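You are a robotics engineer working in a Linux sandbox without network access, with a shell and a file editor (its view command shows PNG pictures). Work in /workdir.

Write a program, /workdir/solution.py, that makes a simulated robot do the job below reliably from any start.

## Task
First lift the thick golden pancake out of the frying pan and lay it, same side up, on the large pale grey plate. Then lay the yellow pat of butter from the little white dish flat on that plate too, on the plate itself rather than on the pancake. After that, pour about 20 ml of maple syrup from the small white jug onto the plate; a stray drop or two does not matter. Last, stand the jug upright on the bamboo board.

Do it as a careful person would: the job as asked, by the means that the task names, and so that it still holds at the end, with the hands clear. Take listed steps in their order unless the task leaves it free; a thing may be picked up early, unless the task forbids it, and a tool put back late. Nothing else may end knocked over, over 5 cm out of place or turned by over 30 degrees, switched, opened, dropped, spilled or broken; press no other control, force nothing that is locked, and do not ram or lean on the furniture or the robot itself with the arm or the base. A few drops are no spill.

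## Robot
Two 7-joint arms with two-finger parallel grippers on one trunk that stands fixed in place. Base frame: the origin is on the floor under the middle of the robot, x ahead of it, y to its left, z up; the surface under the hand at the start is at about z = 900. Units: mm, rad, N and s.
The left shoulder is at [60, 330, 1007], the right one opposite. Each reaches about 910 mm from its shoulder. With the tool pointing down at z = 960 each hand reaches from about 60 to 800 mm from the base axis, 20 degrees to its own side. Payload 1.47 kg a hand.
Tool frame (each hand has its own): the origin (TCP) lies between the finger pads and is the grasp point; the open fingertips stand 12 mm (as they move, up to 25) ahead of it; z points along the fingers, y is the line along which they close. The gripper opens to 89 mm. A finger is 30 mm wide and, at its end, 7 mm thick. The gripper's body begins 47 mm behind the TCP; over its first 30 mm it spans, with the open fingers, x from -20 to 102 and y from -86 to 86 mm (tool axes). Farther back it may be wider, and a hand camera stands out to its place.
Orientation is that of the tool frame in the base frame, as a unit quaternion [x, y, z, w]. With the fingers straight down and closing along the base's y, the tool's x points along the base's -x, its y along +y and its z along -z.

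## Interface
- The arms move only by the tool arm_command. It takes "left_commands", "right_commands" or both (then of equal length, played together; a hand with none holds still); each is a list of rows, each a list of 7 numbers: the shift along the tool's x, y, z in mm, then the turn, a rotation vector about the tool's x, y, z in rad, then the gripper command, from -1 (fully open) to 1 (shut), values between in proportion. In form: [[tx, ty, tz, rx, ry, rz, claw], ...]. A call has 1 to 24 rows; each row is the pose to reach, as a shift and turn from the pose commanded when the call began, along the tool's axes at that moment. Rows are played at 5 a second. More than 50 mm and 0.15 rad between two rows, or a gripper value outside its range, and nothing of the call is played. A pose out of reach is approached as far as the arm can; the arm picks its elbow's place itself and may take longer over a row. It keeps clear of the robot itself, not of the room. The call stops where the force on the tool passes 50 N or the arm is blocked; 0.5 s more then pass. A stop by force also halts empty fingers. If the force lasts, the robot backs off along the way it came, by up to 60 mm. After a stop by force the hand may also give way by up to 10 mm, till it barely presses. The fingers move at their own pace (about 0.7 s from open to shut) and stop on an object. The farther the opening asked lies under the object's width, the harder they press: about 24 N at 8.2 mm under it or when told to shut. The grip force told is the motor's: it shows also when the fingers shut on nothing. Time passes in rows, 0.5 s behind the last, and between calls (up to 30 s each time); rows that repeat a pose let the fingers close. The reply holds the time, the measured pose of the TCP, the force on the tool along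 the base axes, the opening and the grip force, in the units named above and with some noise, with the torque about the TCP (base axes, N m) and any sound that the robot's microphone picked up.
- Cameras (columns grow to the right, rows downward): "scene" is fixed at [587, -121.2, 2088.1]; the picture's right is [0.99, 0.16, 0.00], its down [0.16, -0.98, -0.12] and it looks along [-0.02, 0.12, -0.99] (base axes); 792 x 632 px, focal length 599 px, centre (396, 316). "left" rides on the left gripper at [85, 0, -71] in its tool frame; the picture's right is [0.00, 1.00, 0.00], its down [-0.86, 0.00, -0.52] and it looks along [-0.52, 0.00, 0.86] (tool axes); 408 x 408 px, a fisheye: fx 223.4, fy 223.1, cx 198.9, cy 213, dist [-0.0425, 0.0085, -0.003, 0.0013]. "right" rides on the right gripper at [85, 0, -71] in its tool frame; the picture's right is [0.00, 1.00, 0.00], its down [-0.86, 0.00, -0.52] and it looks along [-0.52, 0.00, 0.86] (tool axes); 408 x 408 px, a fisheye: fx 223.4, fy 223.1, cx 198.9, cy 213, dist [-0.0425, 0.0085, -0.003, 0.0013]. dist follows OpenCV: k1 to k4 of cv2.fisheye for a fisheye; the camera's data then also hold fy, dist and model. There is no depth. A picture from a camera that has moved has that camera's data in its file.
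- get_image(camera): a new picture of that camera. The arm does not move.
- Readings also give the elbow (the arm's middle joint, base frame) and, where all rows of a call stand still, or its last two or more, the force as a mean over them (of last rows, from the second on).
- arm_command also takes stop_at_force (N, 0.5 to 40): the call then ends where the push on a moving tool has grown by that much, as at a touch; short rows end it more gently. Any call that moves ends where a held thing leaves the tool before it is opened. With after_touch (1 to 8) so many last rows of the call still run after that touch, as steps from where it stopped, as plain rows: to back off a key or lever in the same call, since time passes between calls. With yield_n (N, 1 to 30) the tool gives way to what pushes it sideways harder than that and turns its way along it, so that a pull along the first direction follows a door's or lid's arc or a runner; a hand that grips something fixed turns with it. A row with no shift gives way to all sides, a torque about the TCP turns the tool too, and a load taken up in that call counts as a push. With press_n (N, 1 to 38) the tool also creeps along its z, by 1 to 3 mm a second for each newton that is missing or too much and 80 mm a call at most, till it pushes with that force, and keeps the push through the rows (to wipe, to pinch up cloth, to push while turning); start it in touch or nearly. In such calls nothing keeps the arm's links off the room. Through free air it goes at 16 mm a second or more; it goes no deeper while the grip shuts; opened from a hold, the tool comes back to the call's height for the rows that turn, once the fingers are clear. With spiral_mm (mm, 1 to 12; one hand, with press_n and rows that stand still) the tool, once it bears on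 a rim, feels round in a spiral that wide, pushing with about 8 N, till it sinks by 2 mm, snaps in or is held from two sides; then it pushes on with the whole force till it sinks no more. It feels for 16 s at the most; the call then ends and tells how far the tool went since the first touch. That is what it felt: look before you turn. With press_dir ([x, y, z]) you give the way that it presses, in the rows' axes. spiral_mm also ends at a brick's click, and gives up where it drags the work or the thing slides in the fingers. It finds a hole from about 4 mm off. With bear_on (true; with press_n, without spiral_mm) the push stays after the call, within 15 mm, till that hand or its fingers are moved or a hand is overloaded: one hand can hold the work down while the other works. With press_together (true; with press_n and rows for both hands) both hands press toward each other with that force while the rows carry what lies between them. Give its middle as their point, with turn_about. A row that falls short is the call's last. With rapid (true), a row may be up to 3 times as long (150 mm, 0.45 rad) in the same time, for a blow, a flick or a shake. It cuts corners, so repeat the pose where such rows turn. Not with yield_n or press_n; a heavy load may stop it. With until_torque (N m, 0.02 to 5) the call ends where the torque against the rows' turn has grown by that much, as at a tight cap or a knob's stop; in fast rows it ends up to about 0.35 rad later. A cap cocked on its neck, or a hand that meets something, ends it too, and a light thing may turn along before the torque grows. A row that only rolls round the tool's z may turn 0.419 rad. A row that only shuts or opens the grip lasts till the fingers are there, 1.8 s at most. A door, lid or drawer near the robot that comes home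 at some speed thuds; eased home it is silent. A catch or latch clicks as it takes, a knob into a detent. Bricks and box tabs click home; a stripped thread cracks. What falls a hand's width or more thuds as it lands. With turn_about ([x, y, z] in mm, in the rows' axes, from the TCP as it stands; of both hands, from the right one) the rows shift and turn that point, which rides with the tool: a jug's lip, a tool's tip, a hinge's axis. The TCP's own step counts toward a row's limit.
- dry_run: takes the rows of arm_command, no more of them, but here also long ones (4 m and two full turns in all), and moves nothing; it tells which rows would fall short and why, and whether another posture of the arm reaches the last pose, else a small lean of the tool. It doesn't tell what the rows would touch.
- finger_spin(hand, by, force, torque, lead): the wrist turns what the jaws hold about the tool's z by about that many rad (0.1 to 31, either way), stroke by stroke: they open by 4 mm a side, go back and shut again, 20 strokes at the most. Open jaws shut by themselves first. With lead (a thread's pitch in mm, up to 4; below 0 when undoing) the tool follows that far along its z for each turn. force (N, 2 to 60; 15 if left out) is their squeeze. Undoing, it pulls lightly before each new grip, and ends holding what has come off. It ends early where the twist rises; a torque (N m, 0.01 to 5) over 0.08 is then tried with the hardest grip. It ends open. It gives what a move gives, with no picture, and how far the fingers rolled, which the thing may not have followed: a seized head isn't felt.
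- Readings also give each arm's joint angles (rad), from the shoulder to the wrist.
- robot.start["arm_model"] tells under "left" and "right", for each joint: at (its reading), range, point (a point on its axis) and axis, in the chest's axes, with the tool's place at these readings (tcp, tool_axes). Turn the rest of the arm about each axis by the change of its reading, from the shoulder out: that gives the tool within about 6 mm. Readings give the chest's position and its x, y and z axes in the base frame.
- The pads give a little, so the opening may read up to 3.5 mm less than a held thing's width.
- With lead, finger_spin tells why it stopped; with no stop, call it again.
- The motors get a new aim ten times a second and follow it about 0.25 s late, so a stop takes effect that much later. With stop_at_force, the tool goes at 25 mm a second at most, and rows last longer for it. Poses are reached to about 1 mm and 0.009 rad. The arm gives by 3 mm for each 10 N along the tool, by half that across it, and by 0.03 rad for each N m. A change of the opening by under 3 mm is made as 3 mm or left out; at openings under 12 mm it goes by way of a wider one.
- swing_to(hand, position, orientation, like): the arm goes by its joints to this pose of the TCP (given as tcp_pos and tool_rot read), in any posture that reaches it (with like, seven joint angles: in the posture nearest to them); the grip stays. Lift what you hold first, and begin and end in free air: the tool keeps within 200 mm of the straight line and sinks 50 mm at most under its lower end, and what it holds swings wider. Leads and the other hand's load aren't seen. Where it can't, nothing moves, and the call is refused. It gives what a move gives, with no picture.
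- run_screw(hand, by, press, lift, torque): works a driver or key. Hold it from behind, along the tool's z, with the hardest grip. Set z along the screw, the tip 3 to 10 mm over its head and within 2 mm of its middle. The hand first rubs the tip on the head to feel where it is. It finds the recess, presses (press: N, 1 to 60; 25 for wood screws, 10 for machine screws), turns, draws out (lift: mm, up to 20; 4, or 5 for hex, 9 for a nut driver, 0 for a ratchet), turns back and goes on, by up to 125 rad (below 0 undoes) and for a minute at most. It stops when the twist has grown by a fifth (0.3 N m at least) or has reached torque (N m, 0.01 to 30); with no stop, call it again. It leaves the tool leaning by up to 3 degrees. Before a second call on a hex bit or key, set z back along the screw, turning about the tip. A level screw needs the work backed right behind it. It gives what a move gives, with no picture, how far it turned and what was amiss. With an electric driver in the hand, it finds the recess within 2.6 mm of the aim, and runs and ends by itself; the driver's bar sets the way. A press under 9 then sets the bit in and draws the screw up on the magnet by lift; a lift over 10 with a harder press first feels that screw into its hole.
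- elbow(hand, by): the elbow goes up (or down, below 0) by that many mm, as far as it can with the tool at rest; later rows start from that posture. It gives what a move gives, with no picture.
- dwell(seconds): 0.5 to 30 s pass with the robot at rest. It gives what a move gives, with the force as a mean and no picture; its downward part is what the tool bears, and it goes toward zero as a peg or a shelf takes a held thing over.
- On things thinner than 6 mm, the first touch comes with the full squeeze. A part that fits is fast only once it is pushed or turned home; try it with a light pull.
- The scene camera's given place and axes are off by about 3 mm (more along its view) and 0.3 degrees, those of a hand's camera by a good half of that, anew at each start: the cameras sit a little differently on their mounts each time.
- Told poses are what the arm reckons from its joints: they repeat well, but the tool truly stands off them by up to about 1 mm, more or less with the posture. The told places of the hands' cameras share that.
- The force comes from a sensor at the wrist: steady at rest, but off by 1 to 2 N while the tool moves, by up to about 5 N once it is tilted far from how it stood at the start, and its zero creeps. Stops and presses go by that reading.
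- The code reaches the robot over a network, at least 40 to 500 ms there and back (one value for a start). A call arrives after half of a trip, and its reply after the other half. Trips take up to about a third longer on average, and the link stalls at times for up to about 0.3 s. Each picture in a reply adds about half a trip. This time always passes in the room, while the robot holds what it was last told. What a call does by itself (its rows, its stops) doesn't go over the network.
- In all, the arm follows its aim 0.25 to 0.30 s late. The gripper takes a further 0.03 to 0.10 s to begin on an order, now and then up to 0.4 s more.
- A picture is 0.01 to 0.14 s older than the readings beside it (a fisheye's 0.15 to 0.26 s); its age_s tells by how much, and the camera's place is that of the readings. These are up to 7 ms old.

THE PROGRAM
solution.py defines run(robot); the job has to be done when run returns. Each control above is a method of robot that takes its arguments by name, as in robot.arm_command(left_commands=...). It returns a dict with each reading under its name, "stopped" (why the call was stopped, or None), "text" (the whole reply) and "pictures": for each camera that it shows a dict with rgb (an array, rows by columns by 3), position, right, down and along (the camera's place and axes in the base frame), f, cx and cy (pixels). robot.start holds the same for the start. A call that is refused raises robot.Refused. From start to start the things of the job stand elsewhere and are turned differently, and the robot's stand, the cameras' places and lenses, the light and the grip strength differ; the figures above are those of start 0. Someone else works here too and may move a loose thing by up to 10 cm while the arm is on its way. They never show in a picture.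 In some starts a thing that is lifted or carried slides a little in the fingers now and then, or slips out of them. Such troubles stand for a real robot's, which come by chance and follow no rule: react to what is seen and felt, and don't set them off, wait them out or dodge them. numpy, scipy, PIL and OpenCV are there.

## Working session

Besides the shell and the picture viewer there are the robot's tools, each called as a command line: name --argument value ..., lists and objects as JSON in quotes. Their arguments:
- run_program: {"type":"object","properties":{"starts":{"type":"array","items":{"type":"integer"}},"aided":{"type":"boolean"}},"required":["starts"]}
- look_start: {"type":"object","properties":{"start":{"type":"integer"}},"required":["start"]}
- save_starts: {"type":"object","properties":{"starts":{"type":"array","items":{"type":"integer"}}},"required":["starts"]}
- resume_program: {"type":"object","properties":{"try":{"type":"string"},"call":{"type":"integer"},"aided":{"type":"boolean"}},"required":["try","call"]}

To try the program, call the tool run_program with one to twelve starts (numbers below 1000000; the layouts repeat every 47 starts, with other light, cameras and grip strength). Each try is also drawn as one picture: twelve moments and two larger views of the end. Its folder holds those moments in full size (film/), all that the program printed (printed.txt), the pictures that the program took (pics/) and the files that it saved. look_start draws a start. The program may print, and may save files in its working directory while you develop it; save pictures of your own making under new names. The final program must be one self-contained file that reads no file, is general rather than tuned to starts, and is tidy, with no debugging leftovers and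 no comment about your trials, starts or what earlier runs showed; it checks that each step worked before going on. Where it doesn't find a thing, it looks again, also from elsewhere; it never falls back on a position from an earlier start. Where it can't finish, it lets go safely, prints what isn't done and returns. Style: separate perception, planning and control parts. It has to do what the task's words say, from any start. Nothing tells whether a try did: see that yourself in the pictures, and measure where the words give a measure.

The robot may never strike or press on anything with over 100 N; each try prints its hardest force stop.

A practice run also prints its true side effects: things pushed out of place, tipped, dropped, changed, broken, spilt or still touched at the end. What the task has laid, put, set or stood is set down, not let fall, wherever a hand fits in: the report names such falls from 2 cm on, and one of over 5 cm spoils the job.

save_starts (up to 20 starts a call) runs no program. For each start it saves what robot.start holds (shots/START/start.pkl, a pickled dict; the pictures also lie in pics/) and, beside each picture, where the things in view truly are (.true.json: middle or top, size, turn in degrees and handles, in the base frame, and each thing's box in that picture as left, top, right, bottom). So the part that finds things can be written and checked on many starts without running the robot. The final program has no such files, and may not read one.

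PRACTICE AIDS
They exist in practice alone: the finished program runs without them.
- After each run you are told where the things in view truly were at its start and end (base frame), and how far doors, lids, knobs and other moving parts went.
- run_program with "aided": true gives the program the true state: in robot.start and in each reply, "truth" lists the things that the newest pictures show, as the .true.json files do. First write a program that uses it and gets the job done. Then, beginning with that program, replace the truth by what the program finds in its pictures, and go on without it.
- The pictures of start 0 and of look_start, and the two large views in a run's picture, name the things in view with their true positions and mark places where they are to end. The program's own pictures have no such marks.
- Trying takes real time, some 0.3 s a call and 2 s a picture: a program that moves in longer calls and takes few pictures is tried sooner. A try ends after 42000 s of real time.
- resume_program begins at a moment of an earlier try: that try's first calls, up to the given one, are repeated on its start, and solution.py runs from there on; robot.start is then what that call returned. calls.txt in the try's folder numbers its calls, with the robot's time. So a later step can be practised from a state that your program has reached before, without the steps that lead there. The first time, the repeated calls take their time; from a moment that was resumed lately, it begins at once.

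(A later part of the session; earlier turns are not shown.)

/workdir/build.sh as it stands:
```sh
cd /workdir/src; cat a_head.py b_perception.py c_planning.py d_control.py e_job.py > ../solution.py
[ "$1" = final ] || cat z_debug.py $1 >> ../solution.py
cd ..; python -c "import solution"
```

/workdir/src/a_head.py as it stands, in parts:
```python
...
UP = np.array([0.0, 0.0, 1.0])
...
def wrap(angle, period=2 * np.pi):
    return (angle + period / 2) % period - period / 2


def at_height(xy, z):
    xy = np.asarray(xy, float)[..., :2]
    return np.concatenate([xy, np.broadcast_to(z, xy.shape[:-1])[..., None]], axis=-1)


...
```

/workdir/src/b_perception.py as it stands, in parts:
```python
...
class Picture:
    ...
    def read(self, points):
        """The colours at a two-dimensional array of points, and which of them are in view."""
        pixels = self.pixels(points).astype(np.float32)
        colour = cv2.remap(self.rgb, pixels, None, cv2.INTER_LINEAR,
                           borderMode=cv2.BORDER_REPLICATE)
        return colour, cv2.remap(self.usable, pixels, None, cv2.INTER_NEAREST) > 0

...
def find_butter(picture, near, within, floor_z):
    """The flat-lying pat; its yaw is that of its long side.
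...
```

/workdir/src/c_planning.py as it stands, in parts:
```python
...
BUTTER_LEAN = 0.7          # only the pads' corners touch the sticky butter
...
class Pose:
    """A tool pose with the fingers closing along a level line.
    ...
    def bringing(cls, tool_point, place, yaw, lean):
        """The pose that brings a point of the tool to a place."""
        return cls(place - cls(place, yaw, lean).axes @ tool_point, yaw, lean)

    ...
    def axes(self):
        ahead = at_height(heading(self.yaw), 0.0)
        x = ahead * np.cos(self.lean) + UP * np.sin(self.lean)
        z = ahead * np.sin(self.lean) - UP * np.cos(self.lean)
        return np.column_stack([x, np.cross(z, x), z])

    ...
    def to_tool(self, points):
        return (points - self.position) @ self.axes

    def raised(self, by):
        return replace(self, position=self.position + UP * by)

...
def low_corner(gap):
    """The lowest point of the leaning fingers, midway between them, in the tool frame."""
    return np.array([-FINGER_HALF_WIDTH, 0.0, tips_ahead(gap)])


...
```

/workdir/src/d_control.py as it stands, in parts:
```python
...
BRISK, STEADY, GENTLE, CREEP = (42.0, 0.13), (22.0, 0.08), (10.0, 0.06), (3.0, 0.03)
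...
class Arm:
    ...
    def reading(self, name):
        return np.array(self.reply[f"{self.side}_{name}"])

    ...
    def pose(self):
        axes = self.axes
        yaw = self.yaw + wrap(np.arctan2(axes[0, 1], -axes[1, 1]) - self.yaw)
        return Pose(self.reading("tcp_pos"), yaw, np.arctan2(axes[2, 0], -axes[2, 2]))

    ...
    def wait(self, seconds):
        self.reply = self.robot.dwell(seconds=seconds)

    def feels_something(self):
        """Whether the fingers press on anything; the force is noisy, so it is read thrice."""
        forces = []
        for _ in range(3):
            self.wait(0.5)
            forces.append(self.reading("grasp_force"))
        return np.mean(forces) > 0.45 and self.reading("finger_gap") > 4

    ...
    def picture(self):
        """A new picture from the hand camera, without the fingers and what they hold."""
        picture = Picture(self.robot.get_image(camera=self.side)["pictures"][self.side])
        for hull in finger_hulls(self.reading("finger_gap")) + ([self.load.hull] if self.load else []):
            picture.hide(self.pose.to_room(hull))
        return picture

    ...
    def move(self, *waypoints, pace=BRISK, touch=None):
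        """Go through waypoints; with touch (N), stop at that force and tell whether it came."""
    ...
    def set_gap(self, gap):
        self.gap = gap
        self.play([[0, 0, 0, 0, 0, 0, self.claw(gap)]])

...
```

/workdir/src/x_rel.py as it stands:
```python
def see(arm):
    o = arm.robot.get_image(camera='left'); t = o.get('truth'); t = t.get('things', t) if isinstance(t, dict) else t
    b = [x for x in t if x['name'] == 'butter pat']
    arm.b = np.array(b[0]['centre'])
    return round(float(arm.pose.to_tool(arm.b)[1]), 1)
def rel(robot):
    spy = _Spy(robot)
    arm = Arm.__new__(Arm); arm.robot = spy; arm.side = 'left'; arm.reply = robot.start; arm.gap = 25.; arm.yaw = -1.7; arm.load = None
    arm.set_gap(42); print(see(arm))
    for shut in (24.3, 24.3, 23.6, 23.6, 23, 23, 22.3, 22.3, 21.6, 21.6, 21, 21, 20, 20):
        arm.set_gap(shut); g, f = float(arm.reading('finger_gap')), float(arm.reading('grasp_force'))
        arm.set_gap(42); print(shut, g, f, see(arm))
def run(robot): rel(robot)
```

run_program --starts '[0,25,26,27,28,29,30,31,32,33,34]' --aided true

```text
start 0: the program ran to its end; ended at 168 s after 118 calls; force stops 0; side effects: none; picture: runs/030_start0/film.png
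truly, at the start (base frame, mm): golden pancake middle [749.0, 359.0, 960.0]; serving plate middle [374.0, 162.0, 912.0], turned 180.0 degrees; butter pat middle [370.0, 350.0, 914.0]; syrup jug middle [439.0, -214.0, 940.0], turned -90.0 degrees; bamboo board top [662.0, -160.0, 918.0], turned -90.0 degrees; bamboo board middle [662.0, -160.0, 909.0], turned -90.0 degrees; top kitchen unit drawer middle [497.0, -92.0, 778.0], slid to 0.0 (shut 0.0, open 475.0); fork middle [650.0, -202.0, 929.0], turned -2.0 degrees; butter dish middle [370.0, 350.0, 910.0], turned -90.0 degrees; spoon middle [650.0, -245.0, 927.0], turned 1.0 degrees
truly, at the end (base frame, mm): golden pancake middle [417.0, 179.0, 922.0]; serving plate middle [374.0, 162.0, 912.0], turned 180.0 degrees; butter pat middle [335.0, 204.0, 912.0]; syrup jug middle [643.0, -130.0, 958.0], turned -173.0 degrees; bamboo board top [662.0, -160.0, 918.0], turned -90.0 degrees; butter dish middle [370.0, 350.0, 910.0], turned -90.0 degrees; back left knob middle [577.0, 525.0, 916.0], turned to 0.0 degrees (shut 0.0, open 160.0); small dark pancake middle [592.0, -528.0, 929.0]; back right knob middle [577.0, 445.0, 916.0], turned to 0.0 degrees (shut 0.0, open 160.0); front left knob middle [577.0, 605.0, 916.0], turned to 0.0 degrees (shut 0.0, open 160.0); front right knob middle [577.0, 365.0, 916.0], turned to 0.0 degrees (shut 0.0, open 160.0); oven mode dial middle [237.0, 655.0, 806.0], turned to 0.0 degrees (shut 0.0, open 270.0); oven temperature dial middle [237.0, 315.0, 806.0], turned to 0.0 degrees (shut 0.0, open 260.0)
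truly, parts that move: top kitchen unit drawer slides from 0 (shut) to 475 (open) mm: 0 at the start, 0 to 0 on the way, 0 at the end; back left knob turns from 0 (shut) to 160 (open) degrees: 0 at the start, 0 to 0 on the way, 0 at the end; back right knob turns from 0 (shut) to 160 (open) degrees: 0 at the start, 0 to 0 on the way, 0 at the end; front left knob turns from 0 (shut) to 160 (open) degrees: 0 at the start, 0 to 0 on the way, 0 at the end; front right knob turns from 0 (shut) to 160 (open) degrees: 0 at the start, 0 to 0 on the way, 0 at the end; oven mode dial turns from 0 (shut) to 270 (open) degrees: 0 at the start, 0 to 0 on the way, 0 at the end; oven temperature dial turns from 0 (shut) to 260 (open) degrees: 0 at the start, 0 to 0 on the way, 0 at the end
Poured about 20 ml of syrup.
All done.

start 25: the program ran to its end; ended at 284 s after 169 calls; force stops 0; side effects: none; picture: runs/030_start25/film.png
truly, at the start (base frame, mm): golden pancake middle [799.0, 359.0, 960.0]; serving plate middle [440.0, 150.0, 912.0], turned -90.0 degrees; butter pat middle [420.0, 350.0, 914.0]; syrup jug middle [499.0, -152.0, 940.0], turned 29.0 degrees; bamboo board top [712.0, -160.0, 918.0], turned -90.0 degrees; butter dish middle [420.0, 350.0, 910.0], turned -90.0 degrees; oven temperature dial middle [287.0, 315.0, 806.0], turned to 0.0 degrees (shut 0.0, open 260.0); front right knob middle [627.0, 365.0, 916.0], turned to 0.0 degrees (shut 0.0, open 160.0); top kitchen unit drawer middle [547.0, -92.0, 778.0], slid to 0.0 (shut 0.0, open 475.0); bamboo board middle [712.0, -160.0, 909.0], turned -90.0 degrees
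truly, at the end (base frame, mm): golden pancake middle [484.0, 168.0, 923.0]; serving plate middle [440.0, 150.0, 912.0], turned -90.0 degrees; butter pat middle [397.0, 191.0, 913.0]; syrup jug middle [700.0, -124.0, 958.0], turned -166.0 degrees; bamboo board top [712.0, -160.0, 918.0], turned -90.0 degrees; butter dish middle [424.0, 351.0, 910.0], turned -93.0 degrees; oven mode dial middle [287.0, 655.0, 806.0], turned to 0.0 degrees (shut 0.0, open 270.0); back left knob middle [627.0, 525.0, 916.0], turned to 0.0 degrees (shut 0.0, open 160.0); oven temperature dial middle [287.0, 315.0, 806.0], turned to 0.0 degrees (shut 0.0, open 260.0); small dark pancake middle [642.0, -528.0, 929.0]; back right knob middle [627.0, 445.0, 916.0], turned to 0.0 degrees (shut 0.0, open 160.0); front left knob middle [627.0, 605.0, 916.0], turned to 0.0 degrees (shut 0.0, open 160.0)
truly, parts that move: oven temperature dial turns from 0 (shut) to 260 (open) degrees: 0 at the start, 0 to 0 on the way, 0 at the end; front right knob turns from 0 (shut) to 160 (open) degrees: 0 at the start, 0 to 0 on the way, 0 at the end; top kitchen unit drawer slides from 0 (shut) to 475 (open) mm: 0 at the start, 0 to 0 on the way, 0 at the end; oven mode dial turns from 0 (shut) to 270 (open) degrees: 0 at the start, 0 to 0 on the way, 0 at the end; back left knob turns from 0 (shut) to 160 (open) degrees: 0 at the start, 0 to 0 on the way, 0 at the end; back right knob turns from 0 (shut) to 160 (open) degrees: 0 at the start, 0 to 0 on the way, 0 at the end; front left knob turns from 0 (shut) to 160 (open) degrees: 0 at the start, 0 to 0 on the way, 0 at the end
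Could not lay the butter on the plate at this attempt: the load slipped
Could not lay the butter on the plate at this attempt: the fingers missed the butter
Could not lay the butter on the plate at this attempt: the fingers missed the butter
Could not lay the butter on the plate at this attempt: the fingers missed the butter
Poured about 21 ml of syrup.
All done.

start 26: the program ran to its end; ended at 188 s after 118 calls; force stops 0; side effects: none; picture: runs/030_start26/film.png
truly, at the start (base frame, mm): golden pancake middle [749.0, 309.0, 960.0]; serving plate middle [375.0, 90.0, 912.0], turned 3.0 degrees; butter pat middle [370.0, 300.0, 914.0]; syrup jug middle [382.0, -240.0, 940.0], turned 156.0 degrees; bamboo board top [662.0, -210.0, 918.0], turned -90.0 degrees; butter dish middle [370.0, 300.0, 910.0], turned -90.0 degrees; front right knob middle [577.0, 315.0, 916.0], turned to 0.0 degrees (shut 0.0, open 160.0)
truly, at the end (base frame, mm): golden pancake middle [419.0, 107.0, 922.0]; serving plate middle [375.0, 90.0, 912.0], turned 3.0 degrees; butter pat middle [334.0, 132.0, 912.0]; syrup jug middle [641.0, -179.0, 958.0], turned -168.0 degrees; bamboo board top [662.0, -210.0, 918.0], turned -90.0 degrees; butter dish middle [370.0, 300.0, 910.0], turned -90.0 degrees; back left knob middle [577.0, 475.0, 916.0], turned to 0.0 degrees (shut 0.0, open 160.0); front left knob middle [577.0, 555.0, 916.0], turned to 0.0 degrees (shut 0.0, open 160.0); small dark pancake middle [592.0, -578.0, 929.0]; back right knob middle [577.0, 395.0, 916.0], turned to 0.0 degrees (shut 0.0, open 160.0); front right knob middle [577.0, 315.0, 916.0], turned to 0.0 degrees (shut 0.0, open 160.0)
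truly, parts that move: front right knob turns from 0 (shut) to 160 (open) degrees: 0 at the start, 0 to 0 on the way, 0 at the end; back left knob turns from 0 (shut) to 160 (open) degrees: 0 at the start, 0 to 0 on the way, 0 at the end; front left knob turns from 0 (shut) to 160 (open) degrees: 0 at the start, 0 to 0 on the way, 0 at the end; back right knob turns from 0 (shut) to 160 (open) degrees: 0 at the start, 0 to 0 on the way, 0 at the end; oven mode dial turns from 0 (shut) to 270 (open) degrees: 0 at the start, 0 to 0 on the way, 0 at the end; oven temperature dial turns from 0 (shut) to 260 (open) degrees: 0 at the start, 0 to 0 on the way, 0 at the end; top kitchen unit drawer slides from 0 (shut) to 475 (open) mm: 0 at the start, 0 to 0 on the way, 0 at the end; second kitchen unit drawer slides from 0 (shut) to 475 (open) mm: 0 at the start, 0 to 0 on the way, 0 at the end
Poured about 19 ml of syrup.
All done.

start 27: the program ran to its end; ended at 150 s after 103 calls; force stops 0; side effects: none; picture: runs/030_start27/film.png
truly, at the start (base frame, mm): golden pancake middle [799.0, 309.0, 960.0]; serving plate middle [440.0, 100.0, 912.0], turned -90.0 degrees; butter pat middle [420.0, 300.0, 914.0]; syrup jug middle [385.0, -125.0, 940.0], turned -24.0 degrees; bamboo board top [712.0, -210.0, 918.0], turned -90.0 degrees; butter dish middle [420.0, 300.0, 910.0], turned -90.0 degrees
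truly, at the end (base frame, mm): golden pancake middle [481.0, 115.0, 922.0]; serving plate middle [440.0, 100.0, 912.0], turned -90.0 degrees; butter pat middle [425.0, 305.0, 915.0]; syrup jug middle [385.0, -125.0, 940.0], turned -24.0 degrees; bamboo board top [712.0, -210.0, 918.0], turned -90.0 degrees; butter dish middle [420.0, 300.0, 910.0], turned -90.0 degrees; back left knob middle [627.0, 475.0, 916.0], turned to 0.0 degrees (shut 0.0, open 160.0); front left knob middle [627.0, 555.0, 916.0], turned to 0.0 degrees (shut 0.0, open 160.0); small dark pancake middle [642.0, -578.0, 929.0]; back right knob middle [627.0, 395.0, 916.0], turned to 0.0 degrees (shut 0.0, open 160.0)
truly, parts that move: oven mode dial turns from 0 (shut) to 270 (open) degrees: 0 at the start, 0 to 0 on the way, 0 at the end; back left knob turns from 0 (shut) to 160 (open) degrees: 0 at the start, 0 to 0 on the way, 0 at the end; front left knob turns from 0 (shut) to 160 (open) degrees: 0 at the start, 0 to 0 on the way, 0 at the end; back right knob turns from 0 (shut) to 160 (open) degrees: 0 at the start, 0 to 0 on the way, 0 at the end; oven temperature dial turns from 0 (shut) to 260 (open) degrees: 0 at the start, 0 to 0 on the way, 0 at the end; front right knob turns from 0 (shut) to 160 (open) degrees: 0 at the start, 0 to 0 on the way, 0 at the end; top kitchen unit drawer slides from 0 (shut) to 475 (open) mm: 0 at the start, 0 to 0 on the way, 0 at the end; second kitchen unit drawer slides from 0 (shut) to 475 (open) mm: 0 at the start, 0 to 0 on the way, 0 at the end
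Could not lay the butter on the plate at this attempt: the fingers missed the butter
Could not lay the butter on the plate at this attempt: the load slipped
Could not lay the butter on the plate at this attempt: the fingers missed the butter
Could not lay the butter on the plate at this attempt: the fingers missed the butter
Could not lay the butter on the plate at this attempt: the fingers missed the butter
Not done: lay the butter on the plate; pour the syrup; stand the jug on the board

start 28: the program ran to its end; ended at 194 s after 118 calls; force stops 0; side effects: none; picture: runs/030_start28/film.png
truly, at the start (base frame, mm): golden pancake middle [749.0, 409.0, 960.0]; serving plate middle [367.0, 153.0, 912.0], turned -83.0 degrees; butter pat middle [370.0, 400.0, 914.0]; syrup jug middle [316.0, -202.0, 940.0], turned -162.0 degrees; bamboo board top [662.0, -110.0, 918.0], turned -90.0 degrees; bamboo board middle [662.0, -110.0, 909.0], turned -90.0 degrees; fork middle [650.0, -152.0, 929.0], turned -2.0 degrees; top kitchen unit drawer middle [497.0, -42.0, 778.0], slid to 0.0 (shut 0.0, open 475.0); butter dish middle [370.0, 400.0, 910.0], turned -90.0 degrees; spoon middle [650.0, -195.0, 927.0], turned 1.0 degrees
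truly, at the end (base frame, mm): golden pancake middle [410.0, 167.0, 922.0]; serving plate middle [367.0, 153.0, 912.0], turned -83.0 degrees; butter pat middle [328.0, 197.0, 912.0]; syrup jug middle [637.0, -82.0, 958.0], turned -160.0 degrees; bamboo board top [662.0, -110.0, 918.0], turned -90.0 degrees; butter dish middle [370.0, 400.0, 910.0], turned -90.0 degrees; back right knob middle [577.0, 495.0, 916.0], turned to 0.0 degrees (shut 0.0, open 160.0); small dark pancake middle [592.0, -478.0, 929.0]; back left knob middle [577.0, 575.0, 916.0], turned to 0.0 degrees (shut 0.0, open 160.0); front right knob middle [577.0, 415.0, 916.0], turned to 0.0 degrees (shut 0.0, open 160.0); oven temperature dial middle [237.0, 365.0, 806.0], turned to 0.0 degrees (shut 0.0, open 260.0); front left knob middle [577.0, 655.0, 916.0], turned to 0.0 degrees (shut 0.0, open 160.0); oven mode dial middle [237.0, 705.0, 806.0], turned to 0.0 degrees (shut 0.0, open 270.0)
truly, parts that move: top kitchen unit drawer slides from 0 (shut) to 475 (open) mm: 0 at the start, 0 to 0 on the way, 0 at the end; back right knob turns from 0 (shut) to 160 (open) degrees: 0 at the start, 0 to 0 on the way, 0 at the end; back left knob turns from 0 (shut) to 160 (open) degrees: 0 at the start, 0 to 0 on the way, 0 at the end; front right knob turns from 0 (shut) to 160 (open) degrees: 0 at the start, 0 to 0 on the way, 0 at the end; oven temperature dial turns from 0 (shut) to 260 (open) degrees: 0 at the start, 0 to 0 on the way, 0 at the end; front left knob turns from 0 (shut) to 160 (open) degrees: 0 at the start, 0 to 0 on the way, 0 at the end; oven mode dial turns from 0 (shut) to 270 (open) degrees: 0 at the start, 0 to 0 on the way, 0 at the end
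Poured about 19 ml of syrup.
All done.

start 29: the program ran to its end; ended at 201 s after 116 calls; force stops 0; side effects: none; picture: runs/030_start29/film.png
truly, at the start (base frame, mm): golden pancake middle [749.0, 359.0, 960.0]; serving plate middle [390.0, 150.0, 912.0], turned -90.0 degrees; butter pat middle [370.0, 350.0, 914.0]; syrup jug middle [371.0, -68.0, 940.0], turned 88.0 degrees; bamboo board top [662.0, -160.0, 918.0], turned -90.0 degrees; butter dish middle [370.0, 350.0, 910.0], turned -90.0 degrees; front right knob middle [577.0, 365.0, 916.0], turned to 0.0 degrees (shut 0.0, open 160.0); back right knob middle [577.0, 445.0, 916.0], turned to 0.0 degrees (shut 0.0, open 160.0); oven temperature dial middle [237.0, 315.0, 806.0], turned to 0.0 degrees (shut 0.0, open 260.0)
truly, at the end (base frame, mm): golden pancake middle [434.0, 166.0, 922.0]; serving plate middle [390.0, 150.0, 912.0], turned -90.0 degrees; butter pat middle [348.0, 191.0, 912.0]; syrup jug middle [637.0, -130.0, 958.0], turned -165.0 degrees; bamboo board top [662.0, -160.0, 918.0], turned -90.0 degrees; butter dish middle [370.0, 350.0, 910.0], turned -90.0 degrees; back left knob middle [577.0, 525.0, 916.0], turned to 0.0 degrees (shut 0.0, open 160.0); small dark pancake middle [592.0, -528.0, 929.0]; back right knob middle [577.0, 445.0, 916.0], turned to 0.0 degrees (shut 0.0, open 160.0); front left knob middle [577.0, 605.0, 916.0], turned to 0.0 degrees (shut 0.0, open 160.0); front right knob middle [577.0, 365.0, 916.0], turned to 0.0 degrees (shut 0.0, open 160.0); oven temperature dial middle [237.0, 315.0, 806.0], turned to 0.0 degrees (shut 0.0, open 260.0)
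truly, parts that move: front right knob turns from 0 (shut) to 160 (open) degrees: 0 at the start, 0 to 0 on the way, 0 at the end; back right knob turns from 0 (shut) to 160 (open) degrees: 0 at the start, 0 to 0 on the way, 0 at the end; oven temperature dial turns from 0 (shut) to 260 (open) degrees: 0 at the start, 0 to 0 on the way, 0 at the end; back left knob turns from 0 (shut) to 160 (open) degrees: 0 at the start, 0 to 0 on the way, 0 at the end; front left knob turns from 0 (shut) to 160 (open) degrees: 0 at the start, 0 to 0 on the way, 0 at the end; oven mode dial turns from 0 (shut) to 270 (open) degrees: 0 at the start, 0 to 0 on the way, 0 at the end; top kitchen unit drawer slides from 0 (shut) to 475 (open) mm: 0 at the start, 0 to 0 on the way, 0 at the end; second kitchen unit drawer slides from 0 (shut) to 475 (open) mm: 0 at the start, 0 to 0 on the way, 0 at the end
Poured about 21 ml of syrup.
All done.

start 30: the program ran to its end; ended at 181 s after 112 calls; force stops 0; side effects: none; picture: runs/030_start30/film.png
truly, at the start (base frame, mm): golden pancake middle [749.0, 409.0, 960.0]; serving plate middle [350.0, 143.0, 912.0], turned -172.0 degrees; butter pat middle [370.0, 400.0, 914.0]; syrup jug middle [340.0, -168.0, 940.0], turned -120.0 degrees; bamboo board top [662.0, -110.0, 918.0], turned -90.0 degrees; butter dish middle [370.0, 400.0, 910.0], turned -90.0 degrees; top kitchen unit drawer middle [497.0, -42.0, 778.0], slid to 0.0 (shut 0.0, open 475.0); oven temperature dial middle [237.0, 365.0, 806.0], turned to 0.0 degrees (shut 0.0, open 260.0); bamboo board middle [662.0, -110.0, 909.0], turned -90.0 degrees; fork middle [650.0, -152.0, 929.0], turned -2.0 degrees
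truly, at the end (base frame, mm): golden pancake middle [392.0, 159.0, 922.0]; serving plate middle [350.0, 143.0, 912.0], turned -172.0 degrees; butter pat middle [309.0, 183.0, 912.0]; syrup jug middle [641.0, -78.0, 958.0], turned -157.0 degrees; bamboo board top [662.0, -110.0, 918.0], turned -90.0 degrees; butter dish middle [370.0, 400.0, 910.0], turned -90.0 degrees; back right knob middle [577.0, 495.0, 916.0], turned to 0.0 degrees (shut 0.0, open 160.0); small dark pancake middle [592.0, -478.0, 929.0]; back left knob middle [577.0, 575.0, 916.0], turned to 0.0 degrees (shut 0.0, open 160.0); front right knob middle [577.0, 415.0, 916.0], turned to 0.0 degrees (shut 0.0, open 160.0); oven temperature dial middle [237.0, 365.0, 806.0], turned to 0.0 degrees (shut 0.0, open 260.0); front left knob middle [577.0, 655.0, 916.0], turned to 0.0 degrees (shut 0.0, open 160.0); oven mode dial middle [237.0, 705.0, 806.0], turned to 0.0 degrees (shut 0.0, open 270.0)
truly, parts that move: top kitchen unit drawer slides from 0 (shut) to 475 (open) mm: 0 at the start, 0 to 0 on the way, 0 at the end; oven temperature dial turns from 0 (shut) to 260 (open) degrees: 0 at the start, 0 to 0 on the way, 0 at the end; back right knob turns from 0 (shut) to 160 (open) degrees: 0 at the start, 0 to 0 on the way, 0 at the end; back left knob turns from 0 (shut) to 160 (open) degrees: 0 at the start, 0 to 0 on the way, 0 at the end; front right knob turns from 0 (shut) to 160 (open) degrees: 0 at the start, 0 to 0 on the way, 0 at the end; front left knob turns from 0 (shut) to 160 (open) degrees: 0 at the start, 0 to 0 on the way, 0 at the end; oven mode dial turns from 0 (shut) to 270 (open) degrees: 0 at the start, 0 to 0 on the way, 0 at the end; second kitchen unit drawer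 slides from 0 (shut) to 475 (open) mm: 0 at the start, 0 to 0 on the way, 0 at the end
Poured about 20 ml of syrup.
All done.

start 31: the program ran to its end; ended at 185 s after 118 calls; force stops 0; side effects: none; picture: runs/030_start31/film.png
truly, at the start (base frame, mm): golden pancake middle [749.0, 359.0, 960.0]; serving plate middle [347.0, 128.0, 912.0], turned -93.0 degrees; butter pat middle [370.0, 350.0, 914.0]; syrup jug middle [419.0, -296.0, 940.0], turned -118.0 degrees; bamboo board top [662.0, -160.0, 918.0], turned -90.0 degrees; butter dish middle [370.0, 350.0, 910.0], turned -90.0 degrees
truly, at the end (base frame, mm): golden pancake middle [390.0, 143.0, 922.0]; serving plate middle [347.0, 128.0, 912.0], turned -93.0 degrees; butter pat middle [308.0, 170.0, 912.0]; syrup jug middle [650.0, -128.0, 958.0], turned -162.0 degrees; bamboo board top [662.0, -160.0, 918.0], turned -90.0 degrees; butter dish middle [370.0, 350.0, 910.0], turned -90.0 degrees; back left knob middle [577.0, 525.0, 916.0], turned to 0.0 degrees (shut 0.0, open 160.0); small dark pancake middle [592.0, -528.0, 929.0]; back right knob middle [577.0, 445.0, 916.0], turned to 0.0 degrees (shut 0.0, open 160.0); front left knob middle [577.0, 605.0, 916.0], turned to 0.0 degrees (shut 0.0, open 160.0); front right knob middle [577.0, 365.0, 916.0], turned to 0.0 degrees (shut 0.0, open 160.0); oven mode dial middle [237.0, 655.0, 806.0], turned to 0.0 degrees (shut 0.0, open 270.0); oven temperature dial middle [237.0, 315.0, 806.0], turned to 0.0 degrees (shut 0.0, open 260.0)
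truly, parts that move: back left knob turns from 0 (shut) to 160 (open) degrees: 0 at the start, 0 to 0 on the way, 0 at the end; back right knob turns from 0 (shut) to 160 (open) degrees: 0 at the start, 0 to 0 on the way, 0 at the end; front left knob turns from 0 (shut) to 160 (open) degrees: 0 at the start, 0 to 0 on the way, 0 at the end; front right knob turns from 0 (shut) to 160 (open) degrees: 0 at the start, 0 to 0 on the way, 0 at the end; oven mode dial turns from 0 (shut) to 270 (open) degrees: 0 at the start, 0 to 0 on the way, 0 at the end; oven temperature dial turns from 0 (shut) to 260 (open) degrees: 0 at the start, 0 to 0 on the way, 0 at the end; top kitchen unit drawer slides from 0 (shut) to 475 (open) mm: 0 at the start, 0 to 0 on the way, 0 at the end; second kitchen unit drawer slides from 0 (shut) to 475 (open) mm: 0 at the start, 0 to 0 on the way, 0 at the end
Poured about 20 ml of syrup.
All done.

start 32: the program ran to its end; ended at 205 s after 126 calls; force stops 0; side effects: none; picture: runs/030_start32/film.png
truly, at the start (base frame, mm): golden pancake middle [749.0, 409.0, 960.0]; serving plate middle [390.0, 200.0, 912.0], turned -90.0 degrees; butter pat middle [370.0, 400.0, 914.0]; syrup jug middle [376.0, 28.0, 940.0], turned -165.0 degrees; bamboo board top [662.0, -110.0, 918.0], turned -90.0 degrees; butter dish middle [370.0, 400.0, 910.0], turned -90.0 degrees; back right knob middle [577.0, 495.0, 916.0], turned to 0.0 degrees (shut 0.0, open 160.0); front right knob middle [577.0, 415.0, 916.0], turned to 0.0 degrees (shut 0.0, open 160.0); back left knob middle [577.0, 575.0, 916.0], turned to 0.0 degrees (shut 0.0, open 160.0); front left knob middle [577.0, 655.0, 916.0], turned to 0.0 degrees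 (shut 0.0, open 160.0); bamboo board middle [662.0, -110.0, 909.0], turned -90.0 degrees; fork middle [650.0, -152.0, 929.0], turned -2.0 degrees; spoon middle [650.0, -195.0, 927.0], turned 1.0 degrees
truly, at the end (base frame, mm): golden pancake middle [432.0, 217.0, 922.0]; serving plate middle [390.0, 200.0, 912.0], turned -90.0 degrees; butter pat middle [381.0, 247.0, 913.0]; syrup jug middle [636.0, -83.0, 958.0], turned -159.0 degrees; bamboo board top [662.0, -110.0, 918.0], turned -90.0 degrees; butter dish middle [370.0, 400.0, 910.0], turned -90.0 degrees; back right knob middle [577.0, 495.0, 916.0], turned to 0.0 degrees (shut 0.0, open 160.0); small dark pancake middle [592.0, -478.0, 929.0]; back left knob middle [577.0, 575.0, 916.0], turned to 0.0 degrees (shut 0.0, open 160.0); front right knob middle [577.0, 415.0, 916.0], turned to 0.0 degrees (shut 0.0, open 160.0); front left knob middle [577.0, 655.0, 916.0], turned to 0.0 degrees (shut 0.0, open 160.0)
truly, parts that move: back right knob turns from 0 (shut) to 160 (open) degrees: 0 at the start, 0 to 0 on the way, 0 at the end; front right knob turns from 0 (shut) to 160 (open) degrees: 0 at the start, 0 to 0 on the way, 0 at the end; back left knob turns from 0 (shut) to 160 (open) degrees: 0 at the start, 0 to 0 on the way, 0 at the end; front left knob turns from 0 (shut) to 160 (open) degrees: 0 at the start, 0 to 0 on the way, 0 at the end; oven temperature dial turns from 0 (shut) to 260 (open) degrees: 0 at the start, 0 to 0 on the way, 0 at the end; oven mode dial turns from 0 (shut) to 270 (open) degrees: 0 at the start, 0 to 0 on the way, 0 at the end
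Poured about 20 ml of syrup.
All done.

start 33: the program ran to its end; ended at 187 s after 114 calls; force stops 0; side effects: none; picture: runs/030_start33/film.png
truly, at the start (base frame, mm): golden pancake middle [749.0, 309.0, 960.0]; serving plate middle [364.0, 82.0, 912.0], turned -2.0 degrees; butter pat middle [370.0, 300.0, 914.0]; syrup jug middle [403.0, -332.0, 940.0], turned -10.0 degrees; bamboo board top [662.0, -210.0, 918.0], turned -90.0 degrees; butter dish middle [370.0, 300.0, 910.0], turned -90.0 degrees; front right knob middle [577.0, 315.0, 916.0], turned to 0.0 degrees (shut 0.0, open 160.0)
truly, at the end (base frame, mm): golden pancake middle [407.0, 98.0, 922.0]; serving plate middle [364.0, 82.0, 912.0], turned -2.0 degrees; butter pat middle [323.0, 124.0, 912.0]; syrup jug middle [639.0, -178.0, 958.0], turned -163.0 degrees; bamboo board top [662.0, -210.0, 918.0], turned -90.0 degrees; butter dish middle [370.0, 300.0, 910.0], turned -90.0 degrees; back left knob middle [577.0, 475.0, 916.0], turned to 0.0 degrees (shut 0.0, open 160.0); front left knob middle [577.0, 555.0, 916.0], turned to 0.0 degrees (shut 0.0, open 160.0); small dark pancake middle [592.0, -578.0, 929.0]; back right knob middle [577.0, 395.0, 916.0], turned to 0.0 degrees (shut 0.0, open 160.0); oven mode dial middle [237.0, 605.0, 806.0], turned to 0.0 degrees (shut 0.0, open 270.0); front right knob middle [577.0, 315.0, 916.0], turned to 0.0 degrees (shut 0.0, open 160.0)
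truly, parts that move: front right knob turns from 0 (shut) to 160 (open) degrees: 0 at the start, 0 to 0 on the way, 0 at the end; back left knob turns from 0 (shut) to 160 (open) degrees: 0 at the start, 0 to 0 on the way, 0 at the end; front left knob turns from 0 (shut) to 160 (open) degrees: 0 at the start, 0 to 0 on the way, 0 at the end; back right knob turns from 0 (shut) to 160 (open) degrees: 0 at the start, 0 to 0 on the way, 0 at the end; oven mode dial turns from 0 (shut) to 270 (open) degrees: 0 at the start, 0 to 0 on the way, 0 at the end; oven temperature dial turns from 0 (shut) to 260 (open) degrees: 0 at the start, 0 to 0 on the way, 0 at the end; top kitchen unit drawer slides from 0 (shut) to 475 (open) mm: 0 at the start, 0 to 0 on the way, 0 at the end; second kitchen unit drawer slides from 0 (shut) to 475 (open) mm: 0 at the start, 0 to 0 on the way, 0 at the end
Poured about 20 ml of syrup.
All done.

start 34: the program ran to its end; ended at 168 s after 109 calls; force stops 0; side effects: none; picture: runs/030_start34/film.png
truly, at the start (base frame, mm): golden pancake middle [749.0, 309.0, 960.0]; serving plate middle [382.0, 68.0, 912.0], turned 1.0 degrees; butter pat middle [370.0, 300.0, 914.0]; syrup jug middle [362.0, -241.0, 940.0], turned -32.0 degrees; bamboo board top [662.0, -210.0, 918.0], turned -90.0 degrees; butter dish middle [370.0, 300.0, 910.0], turned -90.0 degrees; bamboo board middle [662.0, -210.0, 909.0], turned -90.0 degrees; top kitchen unit drawer middle [497.0, -142.0, 778.0], slid to 0.0 (shut 0.0, open 475.0); fork middle [650.0, -252.0, 929.0], turned -2.0 degrees; front right knob middle [577.0, 315.0, 916.0], turned to 0.0 degrees (shut 0.0, open 160.0); spoon middle [650.0, -295.0, 927.0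], turned 1.0 degrees; back right knob middle [577.0, 395.0, 916.0], turned to 0.0 degrees (shut 0.0, open 160.0); oven temperature dial middle [237.0, 265.0, 806.0], turned to 0.0 degrees (shut 0.0, open 260.0)
truly, at the end (base frame, mm): golden pancake middle [425.0, 87.0, 922.0]; serving plate middle [382.0, 68.0, 912.0], turned 0.0 degrees; butter pat middle [341.0, 105.0, 912.0]; syrup jug middle [645.0, -181.0, 958.0], turned -163.0 degrees; bamboo board top [662.0, -210.0, 918.0], turned -90.0 degrees; butter dish middle [370.0, 300.0, 910.0], turned -90.0 degrees; back left knob middle [577.0, 475.0, 916.0], turned to 0.0 degrees (shut 0.0, open 160.0); front left knob middle [577.0, 555.0, 916.0], turned to 0.0 degrees (shut 0.0, open 160.0); small dark pancake middle [592.0, -578.0, 929.0]; back right knob middle [577.0, 395.0, 916.0], turned to 0.0 degrees (shut 0.0, open 160.0); front right knob middle [577.0, 315.0, 916.0], turned to 0.0 degrees (shut 0.0, open 160.0)
truly, parts that move: top kitchen unit drawer slides from 0 (shut) to 475 (open) mm: 0 at the start, 0 to 0 on the way, 0 at the end; front right knob turns from 0 (shut) to 160 (open) degrees: 0 at the start, 0 to 0 on the way, 0 at the end; back right knob turns from 0 (shut) to 160 (open) degrees: 0 at the start, 0 to 0 on the way, 0 at the end; oven temperature dial turns from 0 (shut) to 260 (open) degrees: 0 at the start, 0 to 0 on the way, 0 at the end; back left knob turns from 0 (shut) to 160 (open) degrees: 0 at the start, 0 to 0 on the way, 0 at the end; front left knob turns from 0 (shut) to 160 (open) degrees: 0 at the start, 0 to 0 on the way, 0 at the end; oven mode dial turns from 0 (shut) to 270 (open) degrees: 0 at the start, 0 to 0 on the way, 0 at the end
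Poured about 19 ml of syrup.
All done.
```

```bash
cd /workdir && for s in 25 27 32; do echo == $s; awk '/serve_butter/{f=1} /rest<pick_jug/{f=0} f' runs/030_start$s/log.txt | grep -v "find_plate\|find_dish\|travel<\|find_pancake" | sed -E 's/pancake=[^ ]* //; s/plate=[^ ]* //; s/ jug=.*//; s/, 0\.[0-9, .]*\] [0-9.]*s/]/; s/<serve_butter//; s/_butter//g; s/feels_something/feel/; s/ Fz [-0-9.]*//' | cut -c1-90 | awk '/feel/{printf " %s", $NF; next} {printf "\n%s", $0}' | head -75; done; for s in 0 26 28 29 30 31 33 34; do echo $s $(grep -E "set_gap<pick_butter|lower<lay_butter|set_gap<release" runs/030_start$s/log.txt | sed 's/.*gap /|/'); done
```

```text
== 25

30 PIC 10 left pat=420,350,914
    find 419.6 347.2 908 yaw 7 [0.96]
32 PIC 11 left pat=420,350,914
    find 420.2 347.3 908 yaw 5 [0.96]
33 54.3 set_gap<pick l 419 352 994 gap 42.0 0.0 
34 55.9 pick l 420 351 959 gap 42.0 0.0 
35 58.2 pick l 420 352 939 gap 42.0 0.1 
36 59.5 set_gap<pick l 420 352 940 gap 25.2 1.4 
37 61.1 set_gap<pick l 420 352 939 gap 21.9 0.1 : the held thing left the tool; the comman
38 62.4 set_gap<recover l 420 352 939 gap 42.0 0.1 
39 64.3 rise<recover l 420 352 1030 gap 42.0 0.0 
40 65.7 set_gap<recover l 420 352 1030 gap 88.8 0.0 
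42 PIC 12 left pat=438,353,914
    find 437.1 349.9 908 yaw -83 [0.75]
44 PIC 13 left pat=438,353,914
    find 437.4 350.1 908 yaw -82 [0.79]
45 71.1 set_gap<pick l 436 355 994 gap 41.7 0.1 
46 72.7 pick l 436 354 959 gap 41.7 0.1 
47 75.3 pick l 437 355 941 gap 41.7 0.1 : the force on the tool changed by as much as w
48 76.4 pick l 436 354 943 gap 41.7 0.1 
49 78.0 set_gap<pick l 436 354 943 gap 20.4 0.1 
50 79.5 set_gap<pick l 436 354 943 gap 17.7 0.0  0.0 0.0 0.1
54 85.0 set_gap<recover l 436 354 943 gap 37.5 0.2 
55 86.8 rise<recover l 437 354 1030 gap 37.5 0.1 
56 88.2 set_gap<recover l 437 354 1030 gap 88.8 0.1 
58 PIC 14 left pat=438,353,914
    find 438.0 349.8 908 yaw -83 [0.78]
60 PIC 15 left pat=438,353,914
    find 437.9 349.6 908 yaw -83 [0.79]
61 93.2 set_gap<pick l 437 355 995 gap 42.0 0.1 
62 94.9 pick l 437 354 959 gap 42.0 0.1 
63 97.5 pick l 438 355 941 gap 41.7 0.1 : the force on the tool changed by as much as w
64 98.5 pick l 437 354 943 gap 41.7 0.1 
65 99.8 set_gap<pick l 438 353 943 gap 20.7 0.0 
66 101.4 set_gap<pick l 437 353 943 gap 17.7 0.1  0.1 0.2 0.0
70 106.7 set_gap<recover l 437 353 943 gap 37.5 0.1 
71 108.3 rise<recover l 437 354 1031 gap 37.5 0.0 
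72 109.9 set_gap<recover l 437 354 1030 gap 88.8 0.0 
74 PIC 16 left pat=439,353,914
    find 439.0 349.5 908 yaw -84 [0.78]
76 PIC 17 left pat=439,353,914
    find 439.2 349.5 908 yaw -83 [0.79]
77 114.9 set_gap<pick l 438 354 995 gap 41.7 0.0 
78 116.6 pick l 438 354 959 gap 41.7 0.0 
79 119.5 pick l 439 354 940 gap 41.1 0.0 : the force on the tool changed by as much as w
80 120.5 pick l 438 354 943 gap 41.7 0.1 
81 121.8 set_gap<pick l 438 354 943 gap 21.3 0.1 
82 123.4 set_gap<pick l 438 354 943 gap 17.7 0.5  0.1 0.0 0.1
86 128.6 set_gap<recover l 438 354 943 gap 37.5 0.0 
87 130.5 rise<recover l 439 354 1030 gap 37.5 0.1 
88 131.9 set_gap<recover l 438 354 1030 gap 88.8 0.0 
90 PIC 18 left pat=439,353,914
    find 439.2 350.0 908 yaw -85 [0.77]
92 PIC 19 left pat=439,353,914
    find 439.4 350.0 908 yaw -86 [0.77]
93 136.8 set_gap<pick l 439 354 995 gap 42.3 0.2 
94 138.4 pick l 439 354 959 gap 42.3 0.0 
95 140.7 pick l 439 355 940 gap 42.0 0.1 
96 142.0 set_gap<pick l 439 355 940 gap 21.3 0.0 
97 143.6 set_gap<pick l 439 355 940 gap 16.5 2.2  0.1 0.0 0.1
101 149.4 pick l 440 355 980 gap 15.9 2.3 
102 151.9 approach<bring l 399 195 981 gap 15.9 2.0 
103 PIC 20 left pat=400,192,956
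104 153.5 approach<bring l 397 193 980 gap 15.9 2.2 
105 PIC 21 left pat=398,191,955
106 156.5 lower<lay l 396 194 939 gap 15.9 1.8 
107 157.8 set_gap<let_go l 396 194 939 gap 42.0 0.0 
108 PIC 22 left pat=397,191,913
    find 395.7 188.4 906 yaw 86 [0.64]
109 160.2 release<lay l 396 194 980 gap 42.0 0.0 
110 161.7 set_gap<release l 396 194 981 gap 88.8 0.0 
112 PIC 23 left pat=397,191,913
114 PIC 24 left pat=397,191,913
115 PIC 25 left pat=397,191,913
== 27

31 PIC 10 left pat=420,300,914
    find 419.2 298.7 908 yaw 6 [0.89]
33 PIC 11 left pat=420,300,914
    find 419.2 298.5 908 yaw 6 [0.93]
34 54.1 set_gap<pick l 419 303 995 gap 42.5 0.3 
35 55.8 pick l 418 303 959 gap 42.5 0.0 
36 58.1 pick l 418 303 939 gap 42.5 0.0 
37 59.7 set_gap<pick l 419 303 939 gap 23.2 1.6 
38 61.5 set_gap<pick l 419 303 939 gap 22.0 0.5  0.1 0.0 0.0
42 66.8 set_gap<recover l 419 303 939 gap 41.5 0.0 
43 68.7 rise<recover l 418 304 1030 gap 41.9 0.0 
44 70.2 set_gap<recover l 418 304 1030 gap 88.3 0.0 
46 PIC 12 left pat=420,300,914
    find 418.8 298.9 908 yaw -83 [0.83]
48 PIC 13 left pat=420,300,914
    find 418.5 298.8 908 yaw -83 [0.83]
49 75.1 set_gap<pick l 418 304 994 gap 42.5 0.1 
50 76.7 pick l 418 303 959 gap 42.5 0.1 
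51 78.9 pick l 418 303 939 gap 42.5 0.1 
52 80.2 set_gap<pick l 418 303 939 gap 19.5 2.6 
53 81.6 set_gap<pick l 418 303 939 gap 18.3 0.0 : the held thing left the tool; the comman
54 82.8 set_gap<recover l 418 304 939 gap 38.4 0.0 
55 84.7 rise<recover l 418 303 1030 gap 38.4 0.2 
56 86.1 set_gap<recover l 418 303 1030 gap 88.3 0.1 
58 PIC 14 left pat=417,303,915
    find 415.4 300.6 908 yaw -90 [0.45]
60 PIC 15 left pat=417,303,915
    find 416.3 300.7 908 yaw -79 [0.49]
61 91.0 set_gap<pick l 415 306 994 gap 41.9 0.0 
62 92.7 pick l 415 305 958 gap 41.9 0.0 
63 94.9 pick l 416 305 940 gap 41.9 0.0 
64 96.1 set_gap<pick l 416 305 940 gap 20.8 0.0 
65 97.7 set_gap<pick l 416 305 940 gap 18.0 0.0  0.0 0.0 0.1
69 102.8 set_gap<recover l 416 305 940 gap 38.1 0.1 
70 104.7 rise<recover l 415 305 1030 gap 38.1 0.1 
71 106.1 set_gap<recover l 415 305 1030 gap 88.7 0.1 
73 PIC 16 left pat=428,305,915
    find 424.8 302.3 908 yaw -78 [0.48]
75 PIC 17 left pat=428,305,915
    find 425.6 302.5 908 yaw -79 [0.46]
76 110.9 set_gap<pick l 424 306 994 gap 42.5 0.1 
77 112.5 pick l 424 307 959 gap 42.5 0.0 
78 114.8 pick l 425 308 939 gap 42.5 0.1 
79 116.1 set_gap<pick l 425 308 939 gap 21.1 0.0 
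80 117.7 set_gap<pick l 425 308 939 gap 18.3 0.0  0.1 0.1 0.1
84 122.8 set_gap<recover l 425 308 939 gap 38.4 0.1 
85 124.7 rise<recover l 425 308 1030 gap 38.4 0.0 
86 126.1 set_gap<recover l 425 308 1030 gap 88.7 0.1 
88 PIC 18 left pat=426,304,915
    find 423.5 301.8 908 yaw -77 [0.49]
90 PIC 19 left pat=426,304,915
    find 423.2 301.6 908 yaw -78 [0.5]
91 130.8 set_gap<pick l 422 307 994 gap 41.9 0.0 
92 132.5 pick l 422 306 959 gap 41.9 0.1 
93 134.8 pick l 422 306 940 gap 41.9 0.0 
94 136.0 set_gap<pick l 422 306 940 gap 20.8 0.1 
95 137.0 set_gap<pick l 422 306 940 gap 18.0 0.1  0.0 0.1 0.0
99 142.3 set_gap<recover l 422 306 940 gap 38.1 0.0 
100 144.2 rise<recover l 422 305 1030 gap 38.1 0.1 
101 145.6 set_gap<recover l 422 306 1030 gap 88.7 0.0 
102 147.2 rise<rest l 422 306 1100 gap 88.7 0.0 
103 149.4 rest l 300 500 1197 gap 88.7 0.2 == 32

31 PIC 10 left pat=370,400,914
    find 370.4 401.6 908 yaw 5 [0.95]
33 PIC 11 left pat=370,400,914
    find 370.5 401.4 908 yaw 5 [0.95]
34 51.7 set_gap<pick l 370 406 995 gap 42.0 0.1 
35 53.2 pick l 370 405 958 gap 42.0 0.1 
36 55.4 pick l 370 407 940 gap 42.0 0.1 
37 56.8 set_gap<pick l 370 406 940 gap 25.2 1.1 
38 57.9 set_gap<pick l 370 406 940 gap 21.9 2.2  0.0 0.1 0.1
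42 63.5 pick l 370 406 981 gap 21.6 1.1 
43 65.8 approach<bring l 348 244 979 gap 21.6 1.1 
44 PIC 12 left pat=348,237,953
45 67.2 approach<bring l 348 246 981 gap 21.6 1.4 
46 PIC 13 left pat=349,239,955
47 70.1 lower<lay l 350 246 939 gap 21.6 0.9 
48 71.6 set_gap<let_go l 350 245 939 gap 41.7 0.0 
49 PIC 14 left pat=360,239,912
    find 356.9 240.4 906 yaw -90 [0.54]
50 73.2 set_gap<release l 350 245 939 gap 21.9 1.5 
51 74.5 set_gap<release l 350 245 939 gap 42.0 0.0 
52 PIC 15 left pat=360,239,912
    find 356.9 240.4 906 yaw -90 [0.52] 0.01s
53 76.1 set_gap<release l 350 246 939 gap 21.6 1.5 
54 77.2 set_gap<release l 350 245 939 gap 41.7 0.2 
55 PIC 16 left pat=360,239,913
    find 357.0 240.4 906 yaw -90 [0.53]
56 78.8 set_gap<release l 350 246 939 gap 20.1 1.5 
57 79.9 set_gap<release l 350 246 938 gap 42.0 0.1 
58 81.6 release<lay l 350 246 981 gap 42.0 0.1 
59 83.4 set_gap<release l 350 246 981 gap 88.7 0.0 
61 PIC 17 left pat=381,247,913
63 PIC 18 left pat=381,247,913
64 PIC 19 left pat=381,247,913
    find 379.9 247.6 906 yaw 58 [0.8]
65 90.2 rise<rest l 351 216 1100 gap 88.7 0.0 0 |41.7 0.0 |25.2 1.5 |22.4 1.8 |22.1 1.2 |22.4 0.8 |42.3 0.2 |88.8 0.0
26 |42.4 0.0 |25.6 1.1 |22.4 2.3 |22.4 0.8 |88.8 0.0
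28 |41.8 0.1 |25.2 1.5 |21.6 2.7 |21.6 1.1 |22.0 1.0 |42.1 0.0 |88.9 0.0
29 |42.4 0.1 |25.6 0.8 |21.6 1.6 |21.2 1.2 |22.0 0.2 |42.0 0.0 |88.8 0.2
30 |42.0 0.0 |25.6 1.3 |22.0 1.2 |22.0 0.9 |88.8 0.0
31 |42.5 0.1 |25.6 1.2 |20.9 2.6 |20.3 1.5 |88.4 0.1
33 |42.0 0.1 |25.2 1.2 |22.0 2.0 |22.0 1.2 |88.8 0.0
34 |42.1 0.1 |25.5 1.3 |22.1 2.5 |22.1 1.2 |88.9 0.0
```

```bash
cd /workdir && python - <<'E'
s=open('src/x_rel.py').read()
i=s.index('    arm.set_gap(42); print(see(arm))');
open('src/x_rel0.txt','w').write(s[:i])
open('src/x_rel.py','w').write(s[:i]+'''    arm.gap = 42; p = arm.pose
    def at(y, h=0): return replace(p, position=p.position + p.axes[:, 1] * y + UP * h)
    def where(tag): see(arm); print(tag, np.round(p.to_tool(arm.b)[1], 1), arm.b)
    where('start')
    for y in (10, -9, 11, -10):
        arm.move(at(y), pace=CREEP); arm.wait(1.0); where(f'push {y}')
        arm.move(at(0), pace=CREEP); where('  back')
def run(robot): rel(robot)
''')
E
bash build.sh x_rel.py
```

```text
(no output)
```

resume_program --try "022_start3" --call 36 --aided true

```text
start 3: the program ran to its end; ended at 79 s after 21 calls; force stops 0; side effects: butter is still touched; picture: runs/031_start3/film.png
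truly, at the start (base frame, mm): golden pancake middle [749.0, 359.0, 960.0]; serving plate middle [390.0, 150.0, 912.0], turned -90.0 degrees; butter pat middle [370.0, 350.0, 914.0]; syrup jug middle [356.0, -111.0, 940.0], turned -16.0 degrees; bamboo board top [662.0, -160.0, 918.0], turned -90.0 degrees; butter dish middle [370.0, 350.0, 910.0], turned -90.0 degrees; oven temperature dial middle [237.0, 315.0, 806.0], turned to 0.0 degrees (shut 0.0, open 260.0); front right knob middle [577.0, 365.0, 916.0], turned to 0.0 degrees (shut 0.0, open 160.0); back right knob middle [577.0, 445.0, 916.0], turned to 0.0 degrees (shut 0.0, open 160.0)
truly, at the end (base frame, mm): golden pancake middle [433.0, 166.0, 922.0]; serving plate middle [390.0, 150.0, 912.0], turned -90.0 degrees; butter pat middle [378.0, 350.0, 914.0]; syrup jug middle [356.0, -111.0, 940.0], turned -16.0 degrees; bamboo board top [662.0, -160.0, 918.0], turned -90.0 degrees; butter dish middle [370.0, 350.0, 910.0], turned -90.0 degrees; front right knob middle [577.0, 365.0, 916.0], turned to 0.0 degrees (shut 0.0, open 160.0); back right knob middle [577.0, 445.0, 916.0], turned to 0.0 degrees (shut 0.0, open 160.0); back left knob middle [577.0, 525.0, 916.0], turned to 0.0 degrees (shut 0.0, open 160.0); front left knob middle [577.0, 605.0, 916.0], turned to 0.0 degrees (shut 0.0, open 160.0); small dark pancake middle [592.0, -528.0, 929.0]; frying pan middle [842.0, 343.0, 977.0], turned -4.0 degrees; small burner cap middle [725.0, 618.0, 923.0], turned -90.0 degrees
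truly, parts that move: oven temperature dial turns from 0 (shut) to 260 (open) degrees: 0 at the start, 0 to 0 on the way, 0 at the end; front right knob turns from 0 (shut) to 160 (open) degrees: 0 at the start, 0 to 0 on the way, 0 at the end; back right knob turns from 0 (shut) to 160 (open) degrees: 0 at the start, 0 to 0 on the way, 0 at the end; back left knob turns from 0 (shut) to 160 (open) degrees: 0 at the start, 0 to 0 on the way, 0 at the end; front left knob turns from 0 (shut) to 160 (open) degrees: 0 at the start, 0 to 0 on the way, 0 at the end; oven mode dial turns from 0 (shut) to 270 (open) degrees: 0 at the start, 0 to 0 on the way, 0 at the end; top kitchen unit drawer slides from 0 (shut) to 475 (open) mm: 0 at the start, 0 to 0 on the way, 0 at the end; second kitchen unit drawer slides from 0 (shut) to 475 (open) mm: 0 at the start, 0 to 0 on the way, 0 at the end
start -0.1 [370. 350. 914.]
push 10 2.0 [368. 349. 914.]
  back -3.1 [373. 350. 914.]
push -9 -3.1 [373. 350. 914.]
  back -3.1 [373. 350. 914.]
push 11 3.0 [367. 349. 914.]
  back -7.1 [377. 351. 914.]
push -10 -17.3 [387. 353. 914.]
  back -7.9 [378. 349. 914.]
```

```bash
cd /workdir && python - <<'E'
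s=open('src/x_rel0.txt').read()
open('src/x_rel.py','w').write(s+'''    arm.gap = 89; see(arm)
    def where(tag): see(arm); print(tag, np.round(p.to_tool(arm.b)[1], 1), arm.b)
    arm.move(arm.pose.raised(15)); arm.set_gap(0.)
    for k in range(3):
        b = find_butter(arm.picture(), arm.b, 20, 906.); yaw = -1.7 + wrap(b.yaw + 1.7, np.pi / 2)
        p = Pose.bringing(low_corner(0), b.foot + 2.5 * UP, yaw, BUTTER_LEAN)
        def at(y, h=0): return replace(p, position=p.position + p.axes[:, 1] * y + UP * h)
        arm.move(at(30, 25), at(30), pace=GENTLE); where('beside')
        arm.move(at(15), pace=CREEP); arm.wait(1.0); where('pushed')
        arm.move(at(30), pace=CREEP); where('  back')
        arm.move(at(30, 10), pace=CREEP); where('  up10')
        arm.move(at(50, 50), pace=GENTLE); where('  up')
    p = Pose.bringing(low_corner(0), at_height(arm.b, 916.), -1.7, BUTTER_LEAN)
    for k in range(3):
        arm.move(at(0, 10), pace=GENTLE); arm.move(at(0, -0.5 * k), pace=CREEP); where(f'on top {arm.reading("force")}')
        arm.move(at(0, 8), pace=CREEP); where('  lifted')
def run(robot): rel(robot)
''')
E
bash build.sh x_rel.py
```

```text
(no output)
```

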